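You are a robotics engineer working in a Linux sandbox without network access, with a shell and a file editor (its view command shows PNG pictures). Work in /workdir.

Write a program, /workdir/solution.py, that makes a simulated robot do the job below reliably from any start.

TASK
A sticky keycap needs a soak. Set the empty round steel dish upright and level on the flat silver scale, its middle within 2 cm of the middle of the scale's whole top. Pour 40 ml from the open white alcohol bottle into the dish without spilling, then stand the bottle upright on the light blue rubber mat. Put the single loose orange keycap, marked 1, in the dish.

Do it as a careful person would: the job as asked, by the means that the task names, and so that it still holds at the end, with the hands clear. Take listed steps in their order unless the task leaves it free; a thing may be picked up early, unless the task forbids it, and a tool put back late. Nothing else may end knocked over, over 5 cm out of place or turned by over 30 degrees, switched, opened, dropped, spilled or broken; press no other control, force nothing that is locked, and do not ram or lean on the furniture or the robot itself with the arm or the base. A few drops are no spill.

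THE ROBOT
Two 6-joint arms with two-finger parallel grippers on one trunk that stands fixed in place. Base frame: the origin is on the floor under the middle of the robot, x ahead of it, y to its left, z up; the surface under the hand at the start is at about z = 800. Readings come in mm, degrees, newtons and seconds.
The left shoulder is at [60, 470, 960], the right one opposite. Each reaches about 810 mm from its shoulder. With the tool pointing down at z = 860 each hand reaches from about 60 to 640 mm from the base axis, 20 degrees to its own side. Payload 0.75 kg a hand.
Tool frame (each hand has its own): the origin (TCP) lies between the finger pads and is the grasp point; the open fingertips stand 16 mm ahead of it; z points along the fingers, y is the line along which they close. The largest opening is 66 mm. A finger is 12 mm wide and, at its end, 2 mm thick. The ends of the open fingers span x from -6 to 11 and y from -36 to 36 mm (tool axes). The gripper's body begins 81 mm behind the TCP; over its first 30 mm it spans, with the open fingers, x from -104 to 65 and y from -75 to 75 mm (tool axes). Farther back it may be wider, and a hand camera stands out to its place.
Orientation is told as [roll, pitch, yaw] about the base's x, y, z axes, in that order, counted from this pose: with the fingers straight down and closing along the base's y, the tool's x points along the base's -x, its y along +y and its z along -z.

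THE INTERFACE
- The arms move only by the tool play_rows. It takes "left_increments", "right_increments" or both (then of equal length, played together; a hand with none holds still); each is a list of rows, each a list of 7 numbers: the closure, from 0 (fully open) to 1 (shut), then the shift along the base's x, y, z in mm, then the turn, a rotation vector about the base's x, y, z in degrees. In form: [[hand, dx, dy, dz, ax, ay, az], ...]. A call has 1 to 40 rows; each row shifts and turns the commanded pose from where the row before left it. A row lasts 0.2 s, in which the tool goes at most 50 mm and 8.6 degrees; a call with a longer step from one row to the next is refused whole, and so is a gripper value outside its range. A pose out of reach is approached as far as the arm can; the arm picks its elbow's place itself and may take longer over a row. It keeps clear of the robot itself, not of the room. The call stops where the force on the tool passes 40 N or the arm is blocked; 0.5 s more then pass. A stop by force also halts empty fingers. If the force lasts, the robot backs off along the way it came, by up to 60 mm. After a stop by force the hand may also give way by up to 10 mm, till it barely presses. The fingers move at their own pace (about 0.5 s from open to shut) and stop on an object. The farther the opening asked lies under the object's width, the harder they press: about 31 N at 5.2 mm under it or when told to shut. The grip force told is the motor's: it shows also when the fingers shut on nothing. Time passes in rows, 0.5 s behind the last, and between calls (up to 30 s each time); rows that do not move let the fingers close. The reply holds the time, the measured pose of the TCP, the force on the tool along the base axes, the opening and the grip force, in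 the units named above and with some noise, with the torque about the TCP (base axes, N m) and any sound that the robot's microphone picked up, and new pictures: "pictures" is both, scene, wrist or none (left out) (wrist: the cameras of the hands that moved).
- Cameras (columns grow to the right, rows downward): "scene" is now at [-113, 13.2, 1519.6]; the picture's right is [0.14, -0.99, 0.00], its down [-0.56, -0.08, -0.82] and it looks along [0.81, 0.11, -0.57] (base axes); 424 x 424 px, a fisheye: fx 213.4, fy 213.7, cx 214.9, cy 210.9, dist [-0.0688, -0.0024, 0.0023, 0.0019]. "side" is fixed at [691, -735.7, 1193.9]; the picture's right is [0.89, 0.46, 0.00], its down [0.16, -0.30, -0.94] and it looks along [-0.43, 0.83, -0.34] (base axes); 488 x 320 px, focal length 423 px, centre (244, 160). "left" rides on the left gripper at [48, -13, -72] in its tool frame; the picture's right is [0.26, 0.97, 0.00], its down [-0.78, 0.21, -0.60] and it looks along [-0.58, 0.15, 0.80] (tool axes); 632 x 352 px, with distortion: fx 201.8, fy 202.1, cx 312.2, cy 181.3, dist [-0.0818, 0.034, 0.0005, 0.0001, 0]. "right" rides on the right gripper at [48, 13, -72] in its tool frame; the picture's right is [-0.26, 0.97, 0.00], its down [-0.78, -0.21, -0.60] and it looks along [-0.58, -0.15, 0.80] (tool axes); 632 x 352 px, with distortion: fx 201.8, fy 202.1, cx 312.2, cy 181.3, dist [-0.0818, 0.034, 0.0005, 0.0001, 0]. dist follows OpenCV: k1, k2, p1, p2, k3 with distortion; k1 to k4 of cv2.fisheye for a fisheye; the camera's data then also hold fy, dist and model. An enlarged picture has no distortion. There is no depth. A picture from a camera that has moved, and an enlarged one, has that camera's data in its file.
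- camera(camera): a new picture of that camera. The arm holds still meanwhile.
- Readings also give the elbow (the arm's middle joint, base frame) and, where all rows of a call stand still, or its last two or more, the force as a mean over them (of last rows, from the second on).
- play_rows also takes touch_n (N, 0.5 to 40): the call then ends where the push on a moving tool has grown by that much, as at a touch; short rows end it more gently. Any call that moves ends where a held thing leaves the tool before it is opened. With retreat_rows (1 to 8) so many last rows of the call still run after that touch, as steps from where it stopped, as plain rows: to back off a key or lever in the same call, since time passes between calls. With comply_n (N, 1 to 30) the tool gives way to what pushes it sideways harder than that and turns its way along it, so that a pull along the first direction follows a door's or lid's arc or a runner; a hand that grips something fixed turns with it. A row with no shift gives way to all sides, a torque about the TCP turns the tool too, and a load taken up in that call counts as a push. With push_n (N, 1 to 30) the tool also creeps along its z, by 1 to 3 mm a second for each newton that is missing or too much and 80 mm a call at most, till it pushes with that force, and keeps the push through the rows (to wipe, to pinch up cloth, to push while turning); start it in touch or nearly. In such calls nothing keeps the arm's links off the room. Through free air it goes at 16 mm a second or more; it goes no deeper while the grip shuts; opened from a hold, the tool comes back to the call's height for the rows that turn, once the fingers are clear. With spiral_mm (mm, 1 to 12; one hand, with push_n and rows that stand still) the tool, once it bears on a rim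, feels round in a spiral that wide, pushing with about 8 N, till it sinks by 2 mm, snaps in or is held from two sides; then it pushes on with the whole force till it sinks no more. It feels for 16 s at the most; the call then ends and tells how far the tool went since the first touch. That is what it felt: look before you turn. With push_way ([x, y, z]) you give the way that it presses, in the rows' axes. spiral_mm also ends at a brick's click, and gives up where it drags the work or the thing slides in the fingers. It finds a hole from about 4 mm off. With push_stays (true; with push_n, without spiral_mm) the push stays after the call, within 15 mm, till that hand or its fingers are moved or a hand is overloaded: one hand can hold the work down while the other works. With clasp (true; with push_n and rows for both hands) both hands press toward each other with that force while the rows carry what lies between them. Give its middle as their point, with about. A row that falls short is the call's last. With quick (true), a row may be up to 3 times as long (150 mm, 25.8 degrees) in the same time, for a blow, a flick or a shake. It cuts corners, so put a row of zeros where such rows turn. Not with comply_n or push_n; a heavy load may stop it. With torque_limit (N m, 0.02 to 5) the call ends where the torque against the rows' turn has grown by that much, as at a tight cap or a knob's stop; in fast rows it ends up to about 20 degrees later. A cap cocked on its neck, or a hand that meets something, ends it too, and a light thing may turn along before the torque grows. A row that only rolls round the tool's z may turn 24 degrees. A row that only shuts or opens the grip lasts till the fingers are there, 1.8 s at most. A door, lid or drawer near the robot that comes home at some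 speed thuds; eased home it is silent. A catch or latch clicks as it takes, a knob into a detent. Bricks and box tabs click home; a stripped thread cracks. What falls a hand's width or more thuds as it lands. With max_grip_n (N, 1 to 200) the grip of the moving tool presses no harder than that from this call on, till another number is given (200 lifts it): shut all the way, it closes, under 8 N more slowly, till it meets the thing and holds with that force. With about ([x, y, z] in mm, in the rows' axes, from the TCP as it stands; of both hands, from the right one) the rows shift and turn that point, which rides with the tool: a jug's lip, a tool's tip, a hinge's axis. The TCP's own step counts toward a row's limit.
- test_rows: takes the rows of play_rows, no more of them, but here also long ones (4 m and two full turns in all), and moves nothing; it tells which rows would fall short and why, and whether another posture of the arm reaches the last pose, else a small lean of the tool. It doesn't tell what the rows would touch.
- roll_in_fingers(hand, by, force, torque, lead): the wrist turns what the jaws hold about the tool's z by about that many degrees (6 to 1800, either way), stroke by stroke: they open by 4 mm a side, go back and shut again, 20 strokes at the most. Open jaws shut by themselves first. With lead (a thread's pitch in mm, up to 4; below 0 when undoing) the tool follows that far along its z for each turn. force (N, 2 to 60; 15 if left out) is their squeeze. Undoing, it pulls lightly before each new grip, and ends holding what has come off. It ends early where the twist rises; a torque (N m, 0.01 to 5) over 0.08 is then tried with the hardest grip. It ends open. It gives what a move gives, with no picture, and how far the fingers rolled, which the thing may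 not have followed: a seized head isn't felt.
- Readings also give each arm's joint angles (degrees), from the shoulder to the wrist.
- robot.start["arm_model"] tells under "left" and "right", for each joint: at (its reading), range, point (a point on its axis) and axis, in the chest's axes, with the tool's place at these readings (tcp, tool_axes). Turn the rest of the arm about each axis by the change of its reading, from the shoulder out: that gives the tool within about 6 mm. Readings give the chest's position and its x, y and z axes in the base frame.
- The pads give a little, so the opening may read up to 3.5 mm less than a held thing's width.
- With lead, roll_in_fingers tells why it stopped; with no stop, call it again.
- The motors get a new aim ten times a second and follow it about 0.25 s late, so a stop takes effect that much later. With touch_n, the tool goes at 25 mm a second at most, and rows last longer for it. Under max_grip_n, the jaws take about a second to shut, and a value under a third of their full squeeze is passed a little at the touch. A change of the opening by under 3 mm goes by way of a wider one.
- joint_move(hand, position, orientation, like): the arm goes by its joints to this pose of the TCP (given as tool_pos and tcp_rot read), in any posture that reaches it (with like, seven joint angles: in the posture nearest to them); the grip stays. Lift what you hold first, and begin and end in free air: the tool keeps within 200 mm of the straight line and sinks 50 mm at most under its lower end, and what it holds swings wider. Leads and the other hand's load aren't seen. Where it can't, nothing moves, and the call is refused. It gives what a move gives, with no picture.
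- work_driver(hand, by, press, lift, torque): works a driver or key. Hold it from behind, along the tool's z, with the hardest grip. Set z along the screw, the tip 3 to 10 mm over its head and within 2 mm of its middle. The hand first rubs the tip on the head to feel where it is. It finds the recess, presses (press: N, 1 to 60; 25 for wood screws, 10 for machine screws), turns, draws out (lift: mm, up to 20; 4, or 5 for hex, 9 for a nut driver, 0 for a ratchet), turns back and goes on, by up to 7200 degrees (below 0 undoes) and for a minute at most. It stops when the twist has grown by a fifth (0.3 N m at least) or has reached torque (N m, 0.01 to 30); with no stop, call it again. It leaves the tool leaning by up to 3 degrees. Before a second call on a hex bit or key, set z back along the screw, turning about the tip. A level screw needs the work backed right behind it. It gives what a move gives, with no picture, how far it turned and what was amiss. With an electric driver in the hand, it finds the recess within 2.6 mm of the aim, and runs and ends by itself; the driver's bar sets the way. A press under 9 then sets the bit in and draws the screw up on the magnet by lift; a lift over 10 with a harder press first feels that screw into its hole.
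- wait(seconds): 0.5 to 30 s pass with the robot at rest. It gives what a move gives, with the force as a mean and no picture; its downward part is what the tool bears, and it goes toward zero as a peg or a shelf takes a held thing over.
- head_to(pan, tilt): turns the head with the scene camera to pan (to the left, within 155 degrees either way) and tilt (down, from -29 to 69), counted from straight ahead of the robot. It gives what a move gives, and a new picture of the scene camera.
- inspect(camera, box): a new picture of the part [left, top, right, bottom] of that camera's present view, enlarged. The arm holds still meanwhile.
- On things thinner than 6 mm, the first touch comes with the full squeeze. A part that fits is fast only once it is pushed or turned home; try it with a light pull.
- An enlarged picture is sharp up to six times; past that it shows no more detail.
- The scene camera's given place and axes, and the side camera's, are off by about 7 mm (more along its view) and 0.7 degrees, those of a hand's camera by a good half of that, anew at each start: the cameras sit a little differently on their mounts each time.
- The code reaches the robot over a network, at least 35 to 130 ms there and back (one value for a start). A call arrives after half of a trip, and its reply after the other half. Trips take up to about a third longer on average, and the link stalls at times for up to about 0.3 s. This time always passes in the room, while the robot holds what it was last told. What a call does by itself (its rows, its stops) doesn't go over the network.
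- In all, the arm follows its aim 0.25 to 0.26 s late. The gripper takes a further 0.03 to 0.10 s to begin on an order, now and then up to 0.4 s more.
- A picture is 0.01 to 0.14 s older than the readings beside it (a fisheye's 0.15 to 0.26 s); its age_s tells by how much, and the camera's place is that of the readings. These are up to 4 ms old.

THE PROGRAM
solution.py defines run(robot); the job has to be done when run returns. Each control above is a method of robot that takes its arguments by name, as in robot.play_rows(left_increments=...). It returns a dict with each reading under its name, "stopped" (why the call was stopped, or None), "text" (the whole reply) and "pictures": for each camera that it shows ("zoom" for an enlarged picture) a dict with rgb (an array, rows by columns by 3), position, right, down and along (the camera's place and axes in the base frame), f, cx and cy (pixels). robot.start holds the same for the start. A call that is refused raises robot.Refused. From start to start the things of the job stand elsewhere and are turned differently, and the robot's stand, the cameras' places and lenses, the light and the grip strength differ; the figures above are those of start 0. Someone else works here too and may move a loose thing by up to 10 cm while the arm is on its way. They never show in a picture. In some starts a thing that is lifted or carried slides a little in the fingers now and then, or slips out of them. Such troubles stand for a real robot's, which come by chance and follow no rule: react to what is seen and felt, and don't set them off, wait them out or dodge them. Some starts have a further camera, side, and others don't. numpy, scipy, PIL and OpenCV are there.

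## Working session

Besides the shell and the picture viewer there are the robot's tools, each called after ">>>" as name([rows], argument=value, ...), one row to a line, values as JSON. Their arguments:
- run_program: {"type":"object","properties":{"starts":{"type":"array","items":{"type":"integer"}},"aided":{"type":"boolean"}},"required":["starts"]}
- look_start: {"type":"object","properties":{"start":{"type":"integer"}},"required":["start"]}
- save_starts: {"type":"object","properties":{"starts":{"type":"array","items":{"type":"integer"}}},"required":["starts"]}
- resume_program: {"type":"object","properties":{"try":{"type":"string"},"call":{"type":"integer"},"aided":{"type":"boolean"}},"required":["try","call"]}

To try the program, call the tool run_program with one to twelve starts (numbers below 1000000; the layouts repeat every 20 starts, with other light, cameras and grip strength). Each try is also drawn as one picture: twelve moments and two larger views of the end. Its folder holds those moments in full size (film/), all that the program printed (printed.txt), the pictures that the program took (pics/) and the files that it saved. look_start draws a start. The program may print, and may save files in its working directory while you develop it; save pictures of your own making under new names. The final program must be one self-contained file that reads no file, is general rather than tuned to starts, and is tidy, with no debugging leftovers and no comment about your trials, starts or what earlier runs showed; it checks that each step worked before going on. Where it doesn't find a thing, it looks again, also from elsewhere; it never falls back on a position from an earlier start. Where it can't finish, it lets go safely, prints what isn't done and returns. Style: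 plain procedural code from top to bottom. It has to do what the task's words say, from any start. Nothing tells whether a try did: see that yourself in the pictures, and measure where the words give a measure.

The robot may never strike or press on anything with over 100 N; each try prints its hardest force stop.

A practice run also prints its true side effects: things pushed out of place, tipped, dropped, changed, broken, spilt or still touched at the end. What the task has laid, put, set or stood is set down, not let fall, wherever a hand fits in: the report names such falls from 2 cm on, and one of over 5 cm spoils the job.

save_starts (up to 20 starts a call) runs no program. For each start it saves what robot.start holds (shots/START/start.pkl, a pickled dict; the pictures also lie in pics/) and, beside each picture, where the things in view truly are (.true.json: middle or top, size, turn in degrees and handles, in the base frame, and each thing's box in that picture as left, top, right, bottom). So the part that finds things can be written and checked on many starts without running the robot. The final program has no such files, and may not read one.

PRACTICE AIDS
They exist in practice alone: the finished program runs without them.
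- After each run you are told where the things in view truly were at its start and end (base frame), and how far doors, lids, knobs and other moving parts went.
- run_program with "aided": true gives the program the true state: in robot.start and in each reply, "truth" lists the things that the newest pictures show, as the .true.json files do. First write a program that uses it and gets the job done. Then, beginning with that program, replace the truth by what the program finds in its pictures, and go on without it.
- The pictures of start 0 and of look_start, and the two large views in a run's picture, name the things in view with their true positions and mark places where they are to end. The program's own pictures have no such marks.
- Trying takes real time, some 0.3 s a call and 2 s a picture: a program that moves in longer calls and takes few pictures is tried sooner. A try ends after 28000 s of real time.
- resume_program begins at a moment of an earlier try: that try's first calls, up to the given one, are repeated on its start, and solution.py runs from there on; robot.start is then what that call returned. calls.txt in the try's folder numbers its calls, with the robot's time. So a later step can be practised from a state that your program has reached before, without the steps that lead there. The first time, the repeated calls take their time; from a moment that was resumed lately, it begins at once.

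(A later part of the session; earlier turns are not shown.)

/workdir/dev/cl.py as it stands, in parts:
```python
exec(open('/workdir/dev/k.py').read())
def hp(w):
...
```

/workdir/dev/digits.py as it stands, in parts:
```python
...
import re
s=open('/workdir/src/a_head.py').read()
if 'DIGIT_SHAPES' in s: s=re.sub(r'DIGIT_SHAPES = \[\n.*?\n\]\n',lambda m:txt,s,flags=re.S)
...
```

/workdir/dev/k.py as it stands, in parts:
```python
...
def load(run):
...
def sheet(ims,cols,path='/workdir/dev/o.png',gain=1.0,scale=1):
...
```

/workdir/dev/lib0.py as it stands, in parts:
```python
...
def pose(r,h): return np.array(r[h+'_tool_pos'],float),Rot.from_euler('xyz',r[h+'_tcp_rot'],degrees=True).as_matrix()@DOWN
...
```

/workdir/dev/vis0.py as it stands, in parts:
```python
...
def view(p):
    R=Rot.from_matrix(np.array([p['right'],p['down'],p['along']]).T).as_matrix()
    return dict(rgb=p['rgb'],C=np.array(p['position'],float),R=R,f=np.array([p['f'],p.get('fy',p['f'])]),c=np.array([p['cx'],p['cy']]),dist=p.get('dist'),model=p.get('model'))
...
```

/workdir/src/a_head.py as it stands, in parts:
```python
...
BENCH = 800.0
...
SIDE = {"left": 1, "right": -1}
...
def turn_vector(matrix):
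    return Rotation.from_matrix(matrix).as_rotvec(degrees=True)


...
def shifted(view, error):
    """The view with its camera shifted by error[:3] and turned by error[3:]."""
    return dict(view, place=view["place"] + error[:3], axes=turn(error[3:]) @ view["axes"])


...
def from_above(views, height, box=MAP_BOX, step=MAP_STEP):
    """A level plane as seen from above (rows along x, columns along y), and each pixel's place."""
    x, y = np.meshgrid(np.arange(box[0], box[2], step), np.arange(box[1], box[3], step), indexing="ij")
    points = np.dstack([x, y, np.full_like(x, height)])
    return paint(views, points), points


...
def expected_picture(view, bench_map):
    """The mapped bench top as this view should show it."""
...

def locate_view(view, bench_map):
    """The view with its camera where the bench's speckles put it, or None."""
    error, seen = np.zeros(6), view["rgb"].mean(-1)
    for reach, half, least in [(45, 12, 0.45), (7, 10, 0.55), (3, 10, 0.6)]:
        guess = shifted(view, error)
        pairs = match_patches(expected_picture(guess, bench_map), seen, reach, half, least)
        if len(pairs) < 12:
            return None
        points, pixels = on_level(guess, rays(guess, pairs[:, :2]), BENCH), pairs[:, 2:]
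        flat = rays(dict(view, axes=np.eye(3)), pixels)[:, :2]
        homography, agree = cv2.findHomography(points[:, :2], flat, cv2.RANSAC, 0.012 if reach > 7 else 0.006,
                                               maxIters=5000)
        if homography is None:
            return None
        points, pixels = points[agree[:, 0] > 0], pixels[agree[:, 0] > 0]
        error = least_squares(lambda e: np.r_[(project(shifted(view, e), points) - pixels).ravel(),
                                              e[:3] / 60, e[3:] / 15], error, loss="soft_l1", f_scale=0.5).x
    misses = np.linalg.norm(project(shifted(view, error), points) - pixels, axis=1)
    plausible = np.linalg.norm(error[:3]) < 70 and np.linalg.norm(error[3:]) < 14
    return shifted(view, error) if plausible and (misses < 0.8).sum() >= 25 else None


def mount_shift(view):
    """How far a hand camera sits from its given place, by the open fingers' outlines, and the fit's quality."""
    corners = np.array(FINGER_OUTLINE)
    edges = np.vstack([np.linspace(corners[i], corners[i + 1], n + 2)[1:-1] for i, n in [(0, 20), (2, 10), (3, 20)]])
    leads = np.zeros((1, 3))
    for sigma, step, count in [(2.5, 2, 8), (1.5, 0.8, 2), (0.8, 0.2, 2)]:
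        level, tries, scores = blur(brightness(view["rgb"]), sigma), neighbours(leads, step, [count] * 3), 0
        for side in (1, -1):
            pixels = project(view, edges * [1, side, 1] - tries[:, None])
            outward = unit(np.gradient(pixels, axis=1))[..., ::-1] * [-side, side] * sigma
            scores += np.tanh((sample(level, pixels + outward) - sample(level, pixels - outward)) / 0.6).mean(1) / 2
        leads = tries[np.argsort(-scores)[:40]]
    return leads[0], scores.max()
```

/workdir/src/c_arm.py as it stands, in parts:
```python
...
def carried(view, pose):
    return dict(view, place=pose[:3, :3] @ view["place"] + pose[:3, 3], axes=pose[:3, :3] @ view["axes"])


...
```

View /workdir/dev/o.png

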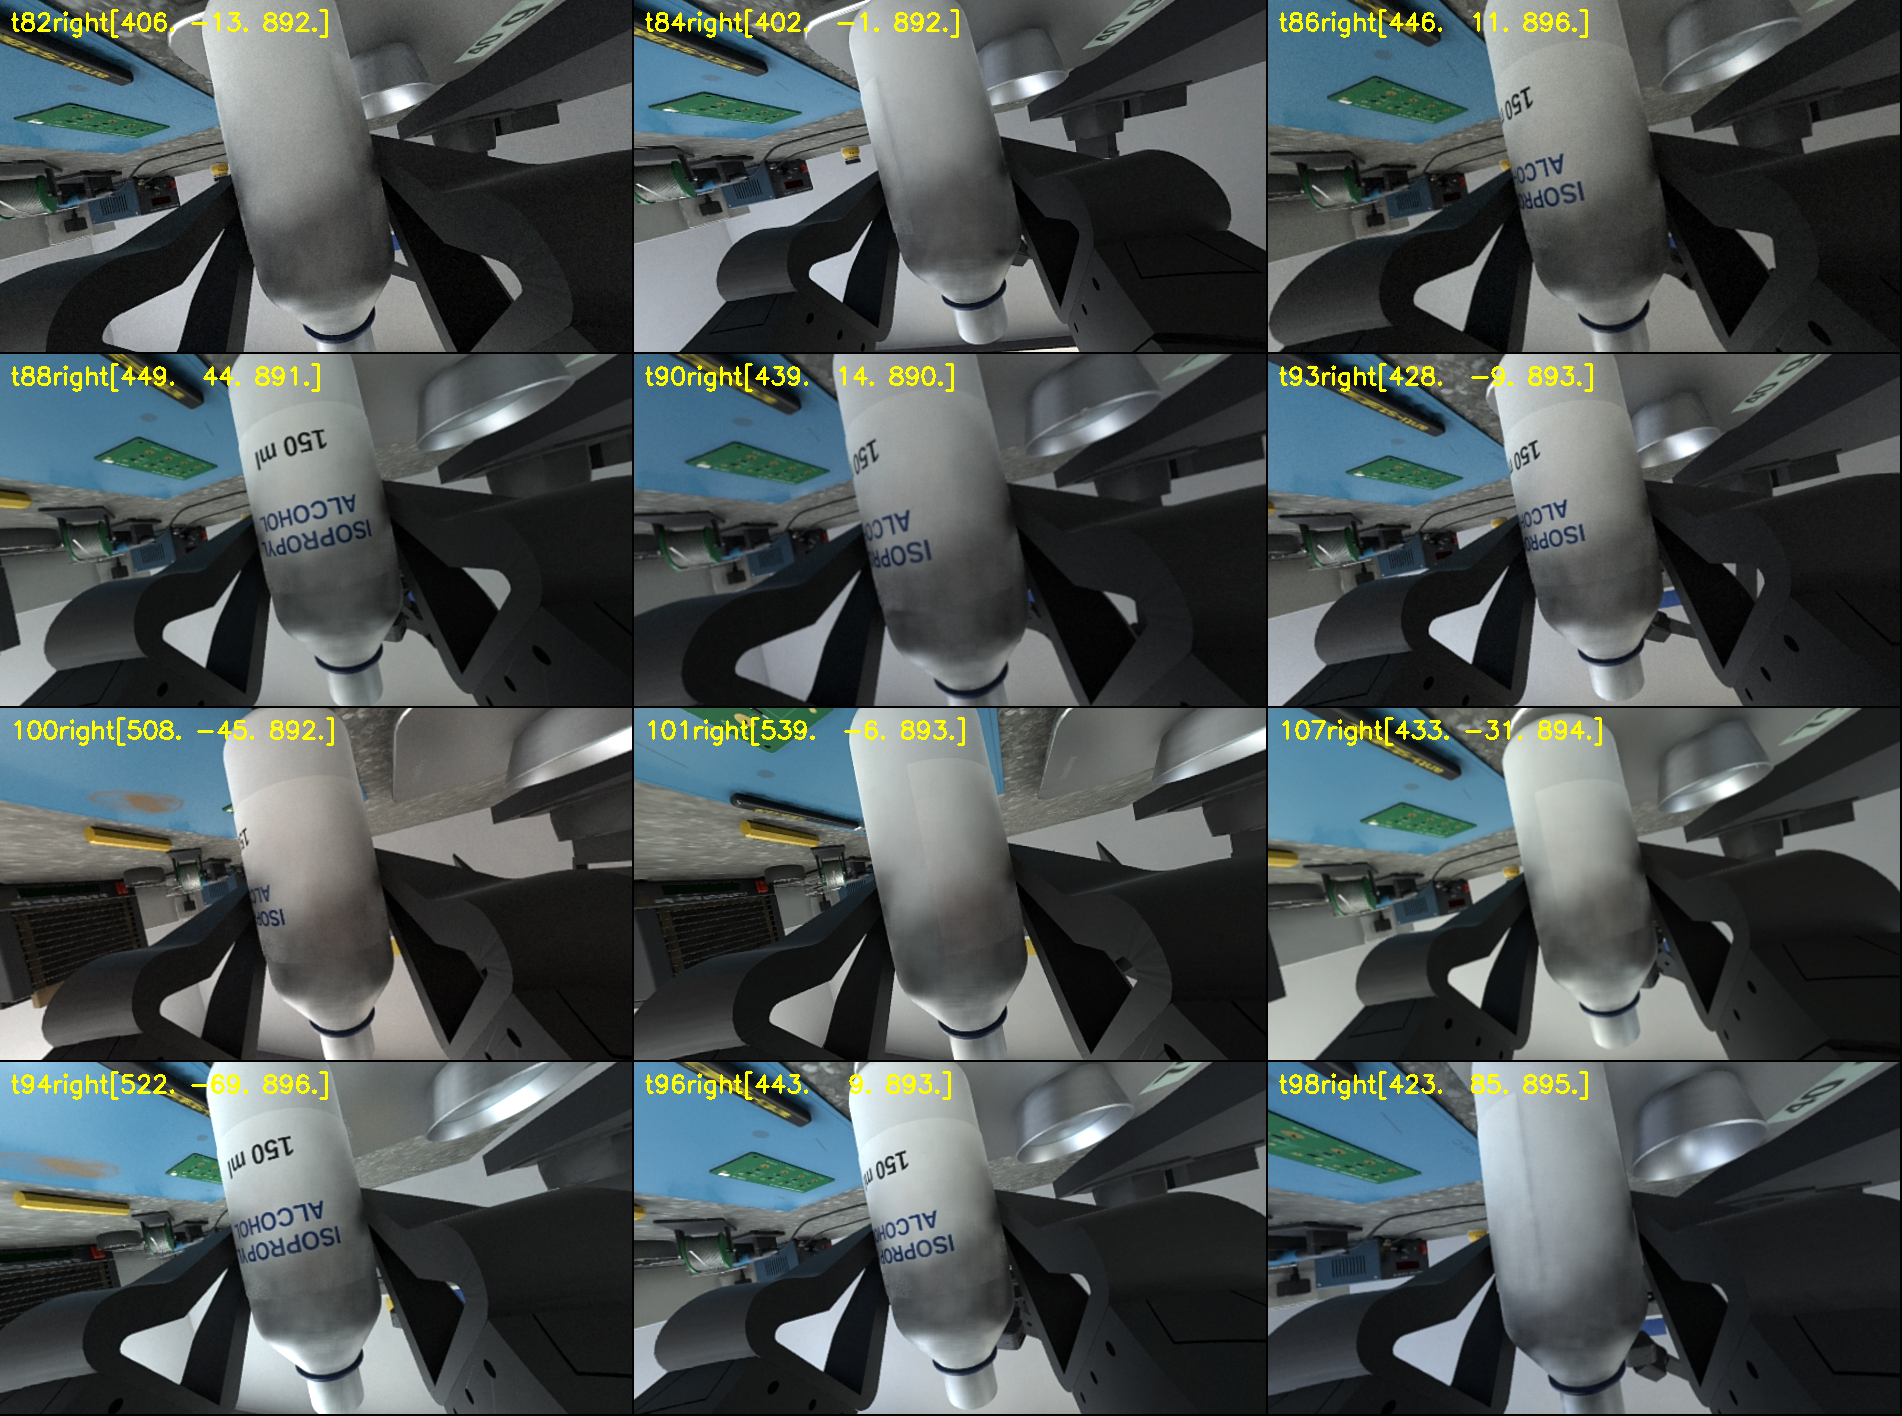

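```bash
cd /workdir && cat > dev/w107.py <<'E'
exec(open('/workdir/dev/k.py').read())
import inspect
src=open('/workdir/src/a_head.py').read()
i=src.index('def locate_view'); j=src.index('def mount_shift')
def variant(stages):
    g=dict(globals()); exec(src[i:j].replace('[(45, 12, 0.45), (7, 10, 0.55), (3, 10, 0.6)]',stages),g); return g['locate_view']
V={s:variant(s) for s in ['[(45, 12, 0.45), (7, 10, 0.55), (3, 10, 0.6)]','[(70, 12, 0.45), (7, 10, 0.55), (3, 10, 0.6)]','[(70, 12, 0.45), (20,12,0.45),(7, 10, 0.55), (3, 10, 0.6)]','[(60, 10, 0.5),(7, 10, 0.55), (3, 10, 0.6)]']}
ims=[]
for r in sorted(glob.glob('/workdir/runs/02[478]*')):
    K=load(r.split('/')[-1]); S=[k for k in K if k.tag=='survey'][0]; M=None
    first={}
    for n,k in enumerate(K):
        if k.tag=='look':
            nxt=K[n+1].tag if n+1<len(K) else ''
            if not k.found and nxt!='inhand':
                M=from_above(S.views,BENCH)[0].mean(-1) if M is None else M
                out=[]
                for s,f in V.items():
                    t=time.time(); v=f(k.view,M); out.append(('-' if v is None else str((v['place']-k.view['place']).round())+str(turn_vector(v['axes']@k.view['axes'].T).round()),round(time.time()-t,1)))
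                print(r[-12:],k.hand,k.pose[:3,3].round(),out,flush=True)
                if '107' in r and len(ims)<2: ims+= [k.view['rgb'],expected_picture(k.view,M)]
sheet(ims,2)
E
timeout 550 python3 dev/w107.py
```

```text
/024_start67 right [ 256. -258.  935.] [('-', 0.3), ('[-7. 13. -0.][0. 2. 4.]', 0.3), ('[-7. 13.  0.][0. 2. 4.]', 0.3), ('[-7. 13.  1.][0. 2. 4.]', 0.3)]
/024_start71 right [348.  73. 852.] [('-', 0.3), ('-', 0.4), ('-', 0.5), ('-', 0.3)]
/024_start73 right [ 419. -129.  902.] [('-', 0.3), ('-', 0.3), ('-', 0.4), ('-', 0.3)]
/024_start73 right [354.  73. 852.] [('-', 0.3), ('-', 0.4), ('-', 0.5), ('[-2.  1. -1.][-0. -0. -0.]', 0.4)]
/024_start81 right [339. 126. 853.] [('-', 0.3), ('-', 0.3), ('-', 0.5), ('-', 0.3)]
/027_start82 right [ 586. -104.  860.] [('-', 0.2), ('[ 0. -0.  4.][-1.  1.  0.]', 0.3), ('[ 1. -1.  3.][-1.  1.  0.]', 0.3), ('[1. 1. 3.][-2.  1. -0.]', 0.3)]
/027_start86 right [356.  74. 850.] [('-', 0.3), ('[-1.  0. -1.][ 0. -0. -0.]', 0.4), ('[-1. -0. -1.][ 0.  0. -0.]', 0.4), ('[-2.  0. -1.][ 0. -0. -0.]', 0.3)]
/027_start88 right [345. 112. 853.] [('-', 0.3), ('-', 0.4), ('-', 0.5), ('-', 0.4)]
/027_start90 right [585. -89. 862.] [('-', 0.2), ('[ 2.  0. -1.][-0. -1.  0.]', 0.3), ('[ 1. -1.  0.][-0. -0.  0.]', 0.3), ('[ 2.  0. -1.][-0. -1.  0.]', 0.3)]
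/027_start91 right [358.  72. 850.] [('-', 0.4), ('-', 0.4), ('-', 0.5), ('-', 0.4)]
028_start101 right [ 510. -114.  915.] [('-', 0.2), ('[-0. -3.  7.][-0.  1. -0.]', 0.3), ('[-0. -1.  2.][ 1. -0.  1.]', 0.4), ('[-2. -1.  0.][ 1. -1.  1.]', 0.3)]
028_start101 right [358. 122. 850.] [('-', 0.3), ('-', 0.4), ('-', 0.5), ('-', 0.4)]
028_start107 right [ 266. -254.  937.] [('-', 0.3), ('[-0. 19.  2.][-0.  1.  4.]', 0.3), ('[ 0. 19.  3.][-1.  1.  4.]', 0.3), ('[-0. 20.  2.][-1.  1.  4.]', 0.3)]
028_start107 right [ 258. -256.  930.] [('-', 0.3), ('-', 0.3), ('-', 0.4), ('[ 0. 19.  3.][-0.  1.  4.]', 0.3)]
/028_start97 right [582. -92. 864.] [('-', 0.2), ('-', 0.3), ('-', 0.3), ('-', 0.3)]
/028_start97 right [349.  75. 852.] [('-', 0.3), ('-', 0.3), ('-', 0.5), ('-', 0.3)]
/028_start99 right [629. -44. 864.] [('-', 0.2), ('-', 0.3), ('-', 0.3), ('-', 0.3)]
```

View /workdir/dev/o.png

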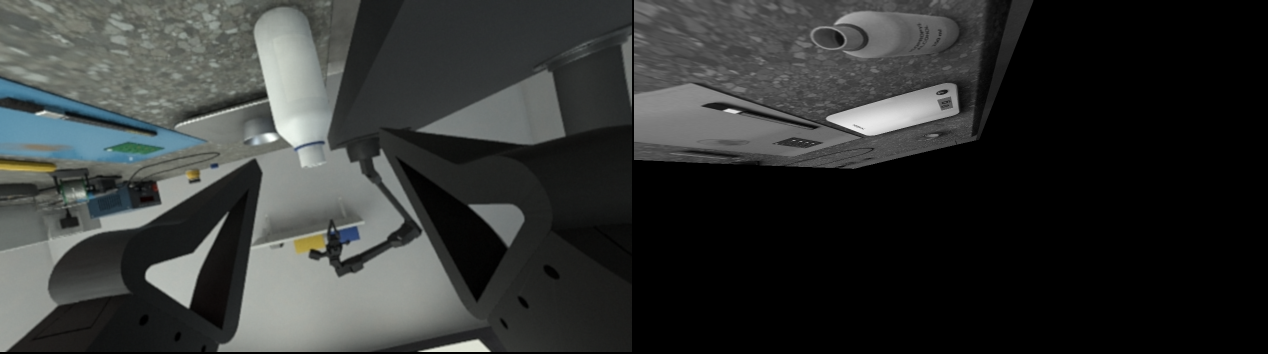

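```bash
cd /workdir && cat > dev/w108.py <<'E'
exec(open('/workdir/dev/k.py').read())
src=open('/workdir/src/a_head.py').read()
i=src.index('def locate_view'); j=src.index('def mount_shift')
def variant(stages):
    g=dict(globals()); exec(src[i:j].replace('[(45, 12, 0.45), (7, 10, 0.55), (3, 10, 0.6)]',stages),g); return g['locate_view']
f=variant('[(60, 10, 0.5),(7, 10, 0.55), (3, 10, 0.6)]')
import collections
C=collections.Counter(); rng=np.random.default_rng(0)
for r in sorted(glob.glob('/workdir/runs/028*'))[int(sys.argv[1])::2]:
    K=load(r.split('/')[-1]); S=[k for k in K if k.tag=='survey'][0]; M=from_above(S.views,BENCH)[0].mean(-1)
    for n,k in enumerate(K):
        if k.tag=='look' and (not k.found or n%2==0):
            e=np.r_[rng.normal(0,4,3),rng.normal(0,1,3)]*k.found
            a=locate_view(shifted(k.view,e),M) if k.found else None; b=f(shifted(k.view,e),M)
            C[k.found,a is not None,b is not None]+=1
            if b is not None:
                d=b['place']-k.view['place']; t=turn_vector(b['axes']@k.view['axes'].T)
                if np.linalg.norm(d)>(3 if k.found else 6): print(r[-4:],k.found,k.pose[:3,3].round(),d,t,None if a is None else a['place']-k.view['place'],flush=True)
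print(C)
E
(OMP_NUM_THREADS=1 timeout 560 python3 dev/w108.py 0 > dev/a0.txt &  OMP_NUM_THREADS=1 timeout 560 python3 dev/w108.py 1 > dev/a1.txt; wait); cat dev/a0.txt dev/a1.txt
```

```text
t100 True [310. 153. 864.] [-3.2 -0.5  0.4] [ 0.1 -1.3 -0.2] [-2.3 -0.3  0.2]
t100 False [546. -73. 892.] [-3.2  2.4  4.9] [-0.5 -0.6  0. ] None
t100 True [581. -98. 888.] [-1.7 -0.1  3.2] [ 0.1  0.6 -0.1] [-0.   0.1 -0. ]
t100 True [582. -99. 861.] [-3.6 -2.4  5. ] [1.5 1.3 0.1] [-0.7  0.5  0.8]
t103 True [416.  87. 888.] [ 0.7 -0.  -3.4] [ 0.3 -0.7  0.2] None
t103 True [576. -35. 861.] [-1.7 -1.   2.3] [0.3 0.5 0.1] [ 0.2  0.  -0.3]
t107 False [ 266. -254.  937.] [-0.4 19.7  2.5] [-0.5  1.3  4.2] None
t107 False [ 258. -256.  930.] [ 0.1 19.2  2.6] [-0.3  1.4  4.3] None
t107 True [380. -49. 891.] [-2.   2.3  0.8] [-0.6 -0.2 -1. ] [ 0.4 -1.1  1.3]
t107 True [410. -16. 892.] [ 1.8  0.8 -3.4] [ 0.4 -0.4  0.1] [ 1.5 -0.2 -2.5]
rt96 False [431.  18. 892.] [ 1.9 -6.5 -0.7] [ 0.5 -0.   1.4] None
rt98 False [421.  84. 894.] [  5.8   3.1 -10.2] [ 0.5 -1.8  0.3] None
rt98 True [427.  87. 894.] [ 2.2  0.6 -5.4] [-0.2 -1.2  0.6] [ 1.2 -1.7 -3.5]
rt98 True [586. -39. 890.] [ 1.1 -2.8  1.3] [0.2 0.4 0.8] [ 0.8 -2.6  1.2]
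rt98 True [447.  72. 888.] [ 1.6 -2.6 -4.4] [ 0.7 -0.8  0.8] [ 1.8 -1.7 -2.9]
rt98 False [429.  84. 893.] [ 5.8 -5.2 -4. ] [ 0.9 -0.2  1.8] None
rt98 False [428.  87. 894.] [ 4.9 -5.8 -2.5] [0.7 0.7 1.1] None
rt98 True [444.  81. 888.] [-2.5  3.7 -0.3] [-0.1 -0.2 -1. ] [ 0.6 -4.4 -0.8]
rt98 True [515.  54. 890.] [0.8 1.4 3.8] [-0.7  0.9 -0.2] [0.1 0.4 0.5]
Counter({(True, True, True): 322, (False, False, False): 54, (False, False, True): 22, (True, False, False): 8, (True, True, False): 6, (True, False, True): 3})
t101 True [264. 323. 864.] [7.5 1.  1.3] [-0.4  2.9 -0.1] [ 0.2 -0.1 -0. ]
t101 False [533. -54. 890.] [ 7.  -1.4 -4.4] [0.4 0.6 1. ] None
t101 True [527.  46. 895.] [ 3.3  3.4 -1.7] [ 0.2 -0.   0.6] None
t104 True [374. -39. 891.] [-1.6  3.3 -0. ] [-1.  -0.6 -0.9] [-1.3  2.1  0.7]
t104 True [391. -11. 899.] [ 2.5  1.7 -4.1] [ 0.3 -0.5  0.1] None
t104 True [408.  11. 891.] [ 0.9  1.8 -2.3] [-0.1 -0.5 -0.1] [  8.4   4.  -17.1]
t104 True [573. -89. 890.] [ 0.4 -1.8  3.7] [0.1 0.9 0.4] [-0.4  0.8  1.6]
t104 True [578. -95. 894.] [ 1.1 -0.  -3.3] [ 0.  -0.7  0.1] [ 1.6 -1.7 -3.8]
t109 False [417. -36. 895.] [ 5.1 -4.7 -6.4] [2.2 0.7 1.4] None
t109 False [469. -74. 892.] [-0.4  6.2 -2.7] [-1.2 -1.  -0.9] None
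t109 True [ 584. -153.  862.] [-1.6 -0.4  2.7] [0.1 0.7 0.1] [ 0.6 -0.1 -0.7]
rt95 False [420.  -0. 889.] [-2.6 -3.   7.4] [-0.   1.5 -0.2] None
rt97 False [383. -33. 891.] [-1.7  5.7 -2. ] [-1.  -1.  -1.6] None
rt97 False [428.  20. 893.] [ 3.1 -2.1 -6.2] [ 0.7 -0.9  0.9] None
rt99 True [313.  -1. 892.] [-1.1  3.9  0.4] [-1.2 -0.5 -0.7] [ 0.2 -0.1  0.4]
rt99 False [417.  49. 891.] [-4.7 -0.9  5.4] [ 0.1  1.3 -0.9] None
Counter({(True, True, True): 302, (False, False, False): 68, (False, False, True): 14, (True, False, False): 9, (True, True, False): 5, (True, False, True): 5})
```

```bash
cd /workdir && cat > dev/ax.py <<'E'
exec(open('/workdir/dev/k.py').read())
for r in sorted(glob.glob('/workdir/runs/028*'))[-4:]:
    K=load(r.split('/')[-1])
    for hand in SIDE:
        V=[carried(k.view,np.linalg.inv(k.pose)) for k in K if k.tag=='look' and k.hand==hand]
        s=SIDE[hand]; ax=Rotation.from_matrix(np.array([[0.2588*s,0.9659,0],[-0.7765,0.208*s,-0.5948],[-0.5745,0.1539*s,0.8039]]).T).as_matrix()
        T=np.array([turn_vector(v['axes']@ax.T) for v in V]); P=np.array([v['place'] for v in V])
        print(r[-3:],hand,len(V),'turn',T.mean(0).round(2).tolist(),T.std(0).round(2).tolist(),'place',P.mean(0),P.std(0), np.ptp(P,axis=0))
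    print([l.strip() for l in open(r+'/log.txt') if 'mount' in l])
E
python3 dev/ax.py
```

```text
t96 left 34 turn [-0.01, -0.09, 0.21] [0.05, 0.11, 0.04] place [ 41.8 -12.5 -65. ] [1.3 0.5 0.3] [3.2 1.8 1.1]
t96 right 64 turn [0.07, -0.03, -0.11] [0.05, 0.03, 0.04] place [ 48.   14.7 -74.9] [0.2 0.2 0.2] [1. 1. 1.]
['left mount [-6.8  0.8  7.8] 0.70', 'right mount [ 0.4  2.4 -2.2] 0.73']
t97 left 29 turn [-0.1, -0.18, 0.11] [0.04, 0.11, 0.03] place [ 49.5 -15.9 -72.9] [0.8 0.8 0.2] [2.  2.1 0.8]
t97 right 53 turn [0.01, -0.23, -0.26] [0.04, 0.03, 0.02] place [ 45.4  14.4 -66.9] [0.2 0.2 0.2] [1.1 0.8 0.8]
['left mount [ 1.2 -3.4  0.6] 0.72', 'right mount [-2.8  1.2  6.2] 0.71']
t98 left 45 turn [-0.05, -0.14, 0.16] [0.05, 0.07, 0.02] place [ 53.2 -13.1 -68.6] [1.3 0.6 0.2] [3.  1.5 1. ]
t98 right 100 turn [0.04, -0.16, -0.23] [0.05, 0.03, 0.02] place [ 47.4  14.9 -71.7] [0.2 0.2 0.2] [1.  0.7 1. ]
['left mount [5.2 0.2 4.2] 0.70', 'right mount [-0.4  2.6  1. ] 0.66']
t99 left 35 turn [-0.01, -0.13, 0.15] [0.06, 0.05, 0.04] place [ 50.6 -11.  -70.8] [0.9 0.6 0.2] [2.6 1.8 0.7]
t99 right 53 turn [0.04, -0.11, -0.21] [0.04, 0.05, 0.02] place [ 45.   13.4 -66.1] [0.2 0.3 0.2] [1.2 1.3 0.8]
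['left mount [2.2 2.2 2. ] 0.79', 'right mount [-2.8  0.8  6.4] 0.66']
```

```bash
cd /workdir && grep -n -A32 -m1 "^keycap" runs/028_start99/log.txt | cut -c1-210; cat > dev/fz.py <<'E'
import glob,re,numpy as np
R=[]
for d in sorted(glob.glob('/workdir/runs/02[478]*')):
    L=open(d+'/log.txt').read().split('\n')
    for i,l in enumerate(L):
        m=re.match(r'(\w+) t \S+ rows (\d+) to \[(.*?)\] miss \[(.*?)\] F \[(.*?)\].* w (\S+)',l)
        if m:
            to,miss,F=[np.array(m[k].split(),float) for k in (3,4,5)]
            if F[2]>11: print(d[-12:],i+1,m[1],to,miss[:3],F,m[6],'|',L[i+1][:40])
E
python3 dev/fz.py | cut -c1-200 | head -80
```

```text
330:keycap [(array([ 377.9, -148.9,  800. ,    0.5,    0. ]), np.float64(0.28412027000842827)), (array([ 378.1, -149.1,  800. ,   -1.6,    0. ]), np.float64(0.3109750124708028))] true None
331-plan [394.2 119.1 833. ] 0.00 grasp 0.46 30.00 goal 60.44 30.00 [820. 852. 852. 852. 852. 852. 852. 852. 852. 852. 852. 852. 884. 886. 886. 886. 886. 886. 886. 886. 886. 853.] 88
332-right fingers 28 28.10 0.00
333-swing lowest 983.32 room 35.68
334-right t 393.00 rows 20 to [ 335.4 -149.3  889.1] miss [-0.8 -0.1  1.  -0.5 -0.   0.1] F [-0.2  3.8  6. ] j [ 60.  13. 114. -39.  43.  90.] w 28.10 
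335-right look [ 1.5  6.3  2.1  1.1 -2.1  0.4] offset [-6.   8.4  5.9] [-0.7 -1.7 -3.2]
336-take keycap 0 [ 377.9 -148.9  800.     0.5    0. ] [ 378.1 -149.   800.     1.6    0. ] 0.39
337-right t 396.20 rows 6 to [ 360.6 -149.2  845.8] miss [ 2.4 -0.2 -0.7  0.  -0.2 -0.6] F [-8.1 -9.1  3.7] j [ 56.  20. 113. -40.  38.  89.] w 28.10 
338-right look [ 0.3 -0.2 -0.1 -0.1  0.1  0.2] offset [-5.7  8.2  5.7] [-0.7 -1.6 -3.3]
339-take keycap 1 [ 378.1 -149.   800.     1.6    0. ] [ 378.2 -149.   800.     0.8    0. ] 0.33
340-right t 398.90 rows 4 to [ 375.6 -149.   819.9] miss [-0.4  2.4  4.2  0.4 -0.4  0.4] F [-11.8 -11.9   9.7] j [ 54.  25. 111. -44.  35.  92.] w 27.40 
341-right t 400.10 rows 2 to [ 375.6 -149.   819.9] miss [-0.2  2.6  4.1  0.5 -0.4  0.4] F [-11.9 -10.2  16.2] j [ 54.  25. 111. -44.  35.  92.] w 27.40 
342-right t 401.40 rows 2 to [ 375.6 -149.   819.9] miss [-0.1  2.6  4.   0.5 -0.2  0.1] F [-15.8 -12.6  17.7] j [ 54.  25. 111. -44.  35.  92.] w 27.40 
343-right t 402.60 rows 2 to [ 375.6 -149.   819.9] miss [-0.   2.6  3.9  0.4 -0.1  0.2] F [-11.2  -0.8  24.4] j [ 54.  25. 111. -44.  35.  92.] w 27.40 
344-right t 403.80 rows 2 to [ 375.6 -149.   819.9] miss [ 0.3  3.   3.7  0.6 -0.5  0.3] F [-12.5   1.4  30.6] j [ 54.  25. 111. -44.  35.  92.] w 27.10 
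345-right look [-1.1  0.2  0.4  0.   0.1  0.1] offset [-6.8  8.4  6.1] [-0.8 -1.5 -3.4]
346-take keycap 2 [ 378.2 -149.   800.     0.8    0. ] [ 377.9 -149.1  800.     0.     0. ] 0.34
347-right t 406.20 rows 2 to [ 375.4 -149.1  819.9] miss [-0.7  3.2  4.2  0.5 -0.4  0.3] F [-16.5  -5.8  32.5] j [ 54.  25. 111. -44.  35.  92.] w 27.40 
348-TROUBLE the right arm was stopped: stopped in row 3 (right hand): the force on the tool passed its limit at 40 N (the readings are from after the stop); the commanded pose is now the measured one
349-swing lowest 1104.00 room 21.59
350-left t 409.30 rows 6 to [ 250.  480. 1120.] miss [ 3.8 -0.4 -2.5 -0.   0.8  0.2] F [ 0.4 -1.7  6.9] j [  1. -30. 106.   2. 103.  -2.] w 66.00 
351-right fingers 28 28.10 0.10
352-right t 412.90 rows 8 to [ 334.1 -147.5  893.6] miss [ 2.3  4.2  6.5  1.1 -1.   0.2] F [ 7.3  9.8 -5.8] j [ 60.  12. 114. -36.  44.  87.] w 28.10 
353-swing lowest 987.47 room 22.23
354-right t 419.00 rows 26 to [ 250. -480. 1120.] miss [ 3.5  0.2 10.3  1.2  0.1 -0.9] F [7.2 1.8 3.2] j [ -4. -29. 107.  -1. 103.  -1.] w 28.10 
355-check scale [ 0. -0.  0.]
356-search dish [394.2 119.1 818. ] None 0.92
357-search bottle [631.9 -53.6 800. ] None [0.19, 0.79, 0.25, -0.09, 0.02]
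358-redness [0, 0, 0]
359-search keycap [ 378.1 -149.1  800.    -1.3    0. ] None [0.31]
360-right fingers 66.00 66.00 0.20
361-swing lowest 986.14 room 20.36
362-right t 429.20 rows 20 to [ 307.7 -220.1  973.2] miss [-4.2  0.3 -6.5 -0.7  0.5  0.5] F [1.7 0.5 6.7] j [ 43. -15. 129.   0.  37.   2.] w 66.00 
/024_start66 39 left [333.7 106.1 842.6] [ 1.3 -0.5  4.6] [ 1.2 -2.7 11.4] 1.90 | left look [ 0.8  1.3 -0.7  0.3 -0.   0.3
/024_start67 236 right [339.8  33.5 852.9] [ 0.9  0.2 11.2] [ 0.4 -0.6 13.9] 16.30 | right t 386.30 rows 4 to [339.8  33.5 85
/024_start67 237 right [339.8  33.5 852.9] [2.8 4.8 9.7] [ -6.8 -13.6  11.5] 16.60 | right t 388.50 rows 4 to [339.8  33.5 85
/024_start67 274 left [322.7  58.4 842.6] [ 0.3 -0.7  9.3] [-8.8 11.3 12.4] 2.30 | left look [-0.7 -0.1  0.1 -0.   0.1 -0.1
/024_start71 33 left [328.8 100.1 842.6] [ 1.2 -2.1  2.5] [ 6.  -7.6 12.3] 2.70 | left look [-0.5 -0.1 -0.3 -0.2  0.3 -0.1
/028_start99 341 right [ 375.6 -149.   819.9] [-0.2  2.6  4.1] [-11.9 -10.2  16.2] 27.40 | right t 401.40 rows 2 to [ 375.6 -149.  
/028_start99 342 right [ 375.6 -149.   819.9] [-0.1  2.6  4. ] [-15.8 -12.6  17.7] 27.40 | right t 402.60 rows 2 to [ 375.6 -149.  
/028_start99 343 right [ 375.6 -149.   819.9] [-0.   2.6  3.9] [-11.2  -0.8  24.4] 27.40 | right t 403.80 rows 2 to [ 375.6 -149.  
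/028_start99 344 right [ 375.6 -149.   819.9] [0.3 3.  3.7] [-12.5   1.4  30.6] 27.10 | right look [-1.1  0.2  0.4  0.   0.1  0.
/028_start99 347 right [ 375.4 -149.1  819.9] [-0.7  3.2  4.2] [-16.5  -5.8  32.5] 27.40 | TROUBLE the right arm was stopped: stopp
/028_start99 374 right [ 378.2 -151.3  819.9] [ 2.7 -0.4  4.9] [-10.3 -11.5  11.7] 28.40 | right t 444.00 rows 2 to [ 378.2 -151.3 
/028_start99 375 right [ 378.2 -151.3  819.9] [3.5 0.7 5. ] [ -9.2 -12.9  15.7] 28.40 | right t 445.20 rows 2 to [ 378.2 -151.3 
/028_start99 376 right [ 378.2 -151.3  819.9] [3.8 1.2 4.9] [-2.3 -7.2 20.4] 28.40 | right t 446.40 rows 2 to [ 378.2 -151.3 
/028_start99 377 right [ 378.2 -151.3  819.9] [3.6 1.  4.8] [ 1.3 -7.2 22.2] 27.70 | right t 447.60 rows 2 to [ 378.2 -151.3 
/028_start99 378 right [ 378.2 -151.3  819.9] [3.6 1.  4.8] [ 2.3 -8.8 26.8] 27.70 | right look [-0.7  0.2  0.1  0.2  0.   0.
/028_start99 381 right [ 380.6 -151.4  819.9] [0.9 1.6 4.8] [ -9.7 -15.6  29.8] 28.10 | right t 451.20 rows 2 to [ 380.6 -151.4 
/028_start99 382 right [ 380.6 -151.4  819.9] [0.9 1.8 4.8] [-12.9 -14.2  33.9] 28.10 | TROUBLE the right arm was stopped: stopp
/028_start99 409 right [ 378.1 -148.9  819.9] [-2.1  1.4  4.2] [-10.7 -10.3  12.5] 27.40 | right t 491.40 rows 2 to [ 378.1 -148.9 
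/028_start99 410 right [ 378.1 -148.9  819.9] [-0.4  3.2  4.2] [-12.2 -10.2  14.1] 27.40 | right t 492.60 rows 2 to [ 378.1 -148.9 
/028_start99 411 right [ 378.1 -148.9  819.9] [-0.2  3.2  4.1] [-13.1  -6.6  17.4] 27.40 | right t 493.80 rows 2 to [ 378.1 -148.9 
/028_start99 412 right [ 378.1 -148.9  819.9] [-0.2  3.1  4. ] [-12.9  -3.5  22.9] 27.70 | right t 495.00 rows 2 to [ 378.1 -148.9 
/028_start99 413 right [ 378.1 -148.9  819.9] [-0.1  3.   3.9] [-15.  -5.  26.] 27.70 | right look [-0.6  0.   0.3 -0.   0.1  0.
/028_start99 416 right [ 378.  -148.9  819.9] [-0.5  3.   4.2] [-18.1  -6.8  30.1] 27.70 | TROUBLE the right arm was stopped: stopp
/028_start99 445 right [ 380.6 -147.   819.9] [-0.1  0.8  4.4] [-12.8 -12.9  12.8] 27.40 | right t 541.70 rows 2 to [ 380.6 -147.  
/028_start99 446 right [ 380.6 -147.   819.9] [-0.2  0.9  4.1] [ 6.  13.9 19.8] 27.40 | right t 542.90 rows 2 to [ 380.6 -147.  
/028_start99 447 right [ 380.6 -147.   819.9] [0. 1. 4.] [-16.  -13.5  22. ] 27.10 | right t 544.10 rows 2 to [ 380.6 -147.  
/028_start99 448 right [ 380.6 -147.   819.9] [0.3 1.1 3.8] [ 0.   8.6 29. ] 27.10 | right look [ 0.1 -0.2  0.7 -0.   0.   0.
/028_start99 451 right [ 380.4 -146.7  819.9] [0.7 0.5 4.5] [-12.9  -7.8  32.4] 26.70 | TROUBLE the right arm was stopped: stopp
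/028_start99 479 right [ 380.5 -151.2  819.9] [ 3.6 -0.4  4.6] [-10.  -13.6  17.2] 28.10 | right t 586.20 rows 2 to [ 380.5 -151.2 
/028_start99 480 right [ 380.5 -151.2  819.9] [ 3.6 -0.1  4.6] [-10.2 -16.9  21.1] 28.10 | right t 587.50 rows 2 to [ 380.5 -151.2 
/028_start99 481 right [ 380.5 -151.2  819.9] [ 3.4 -0.   4.5] [ -7.8 -16.2  22.6] 27.70 | right t 588.60 rows 2 to [ 380.5 -151.2 
/028_start99 482 right [ 380.5 -151.2  819.9] [3.6 0.4 4.6] [ -2.  -15.9  32.3] 28.10 | right look [-0.7 -0.3  0.3  0.1  0.   0.
```

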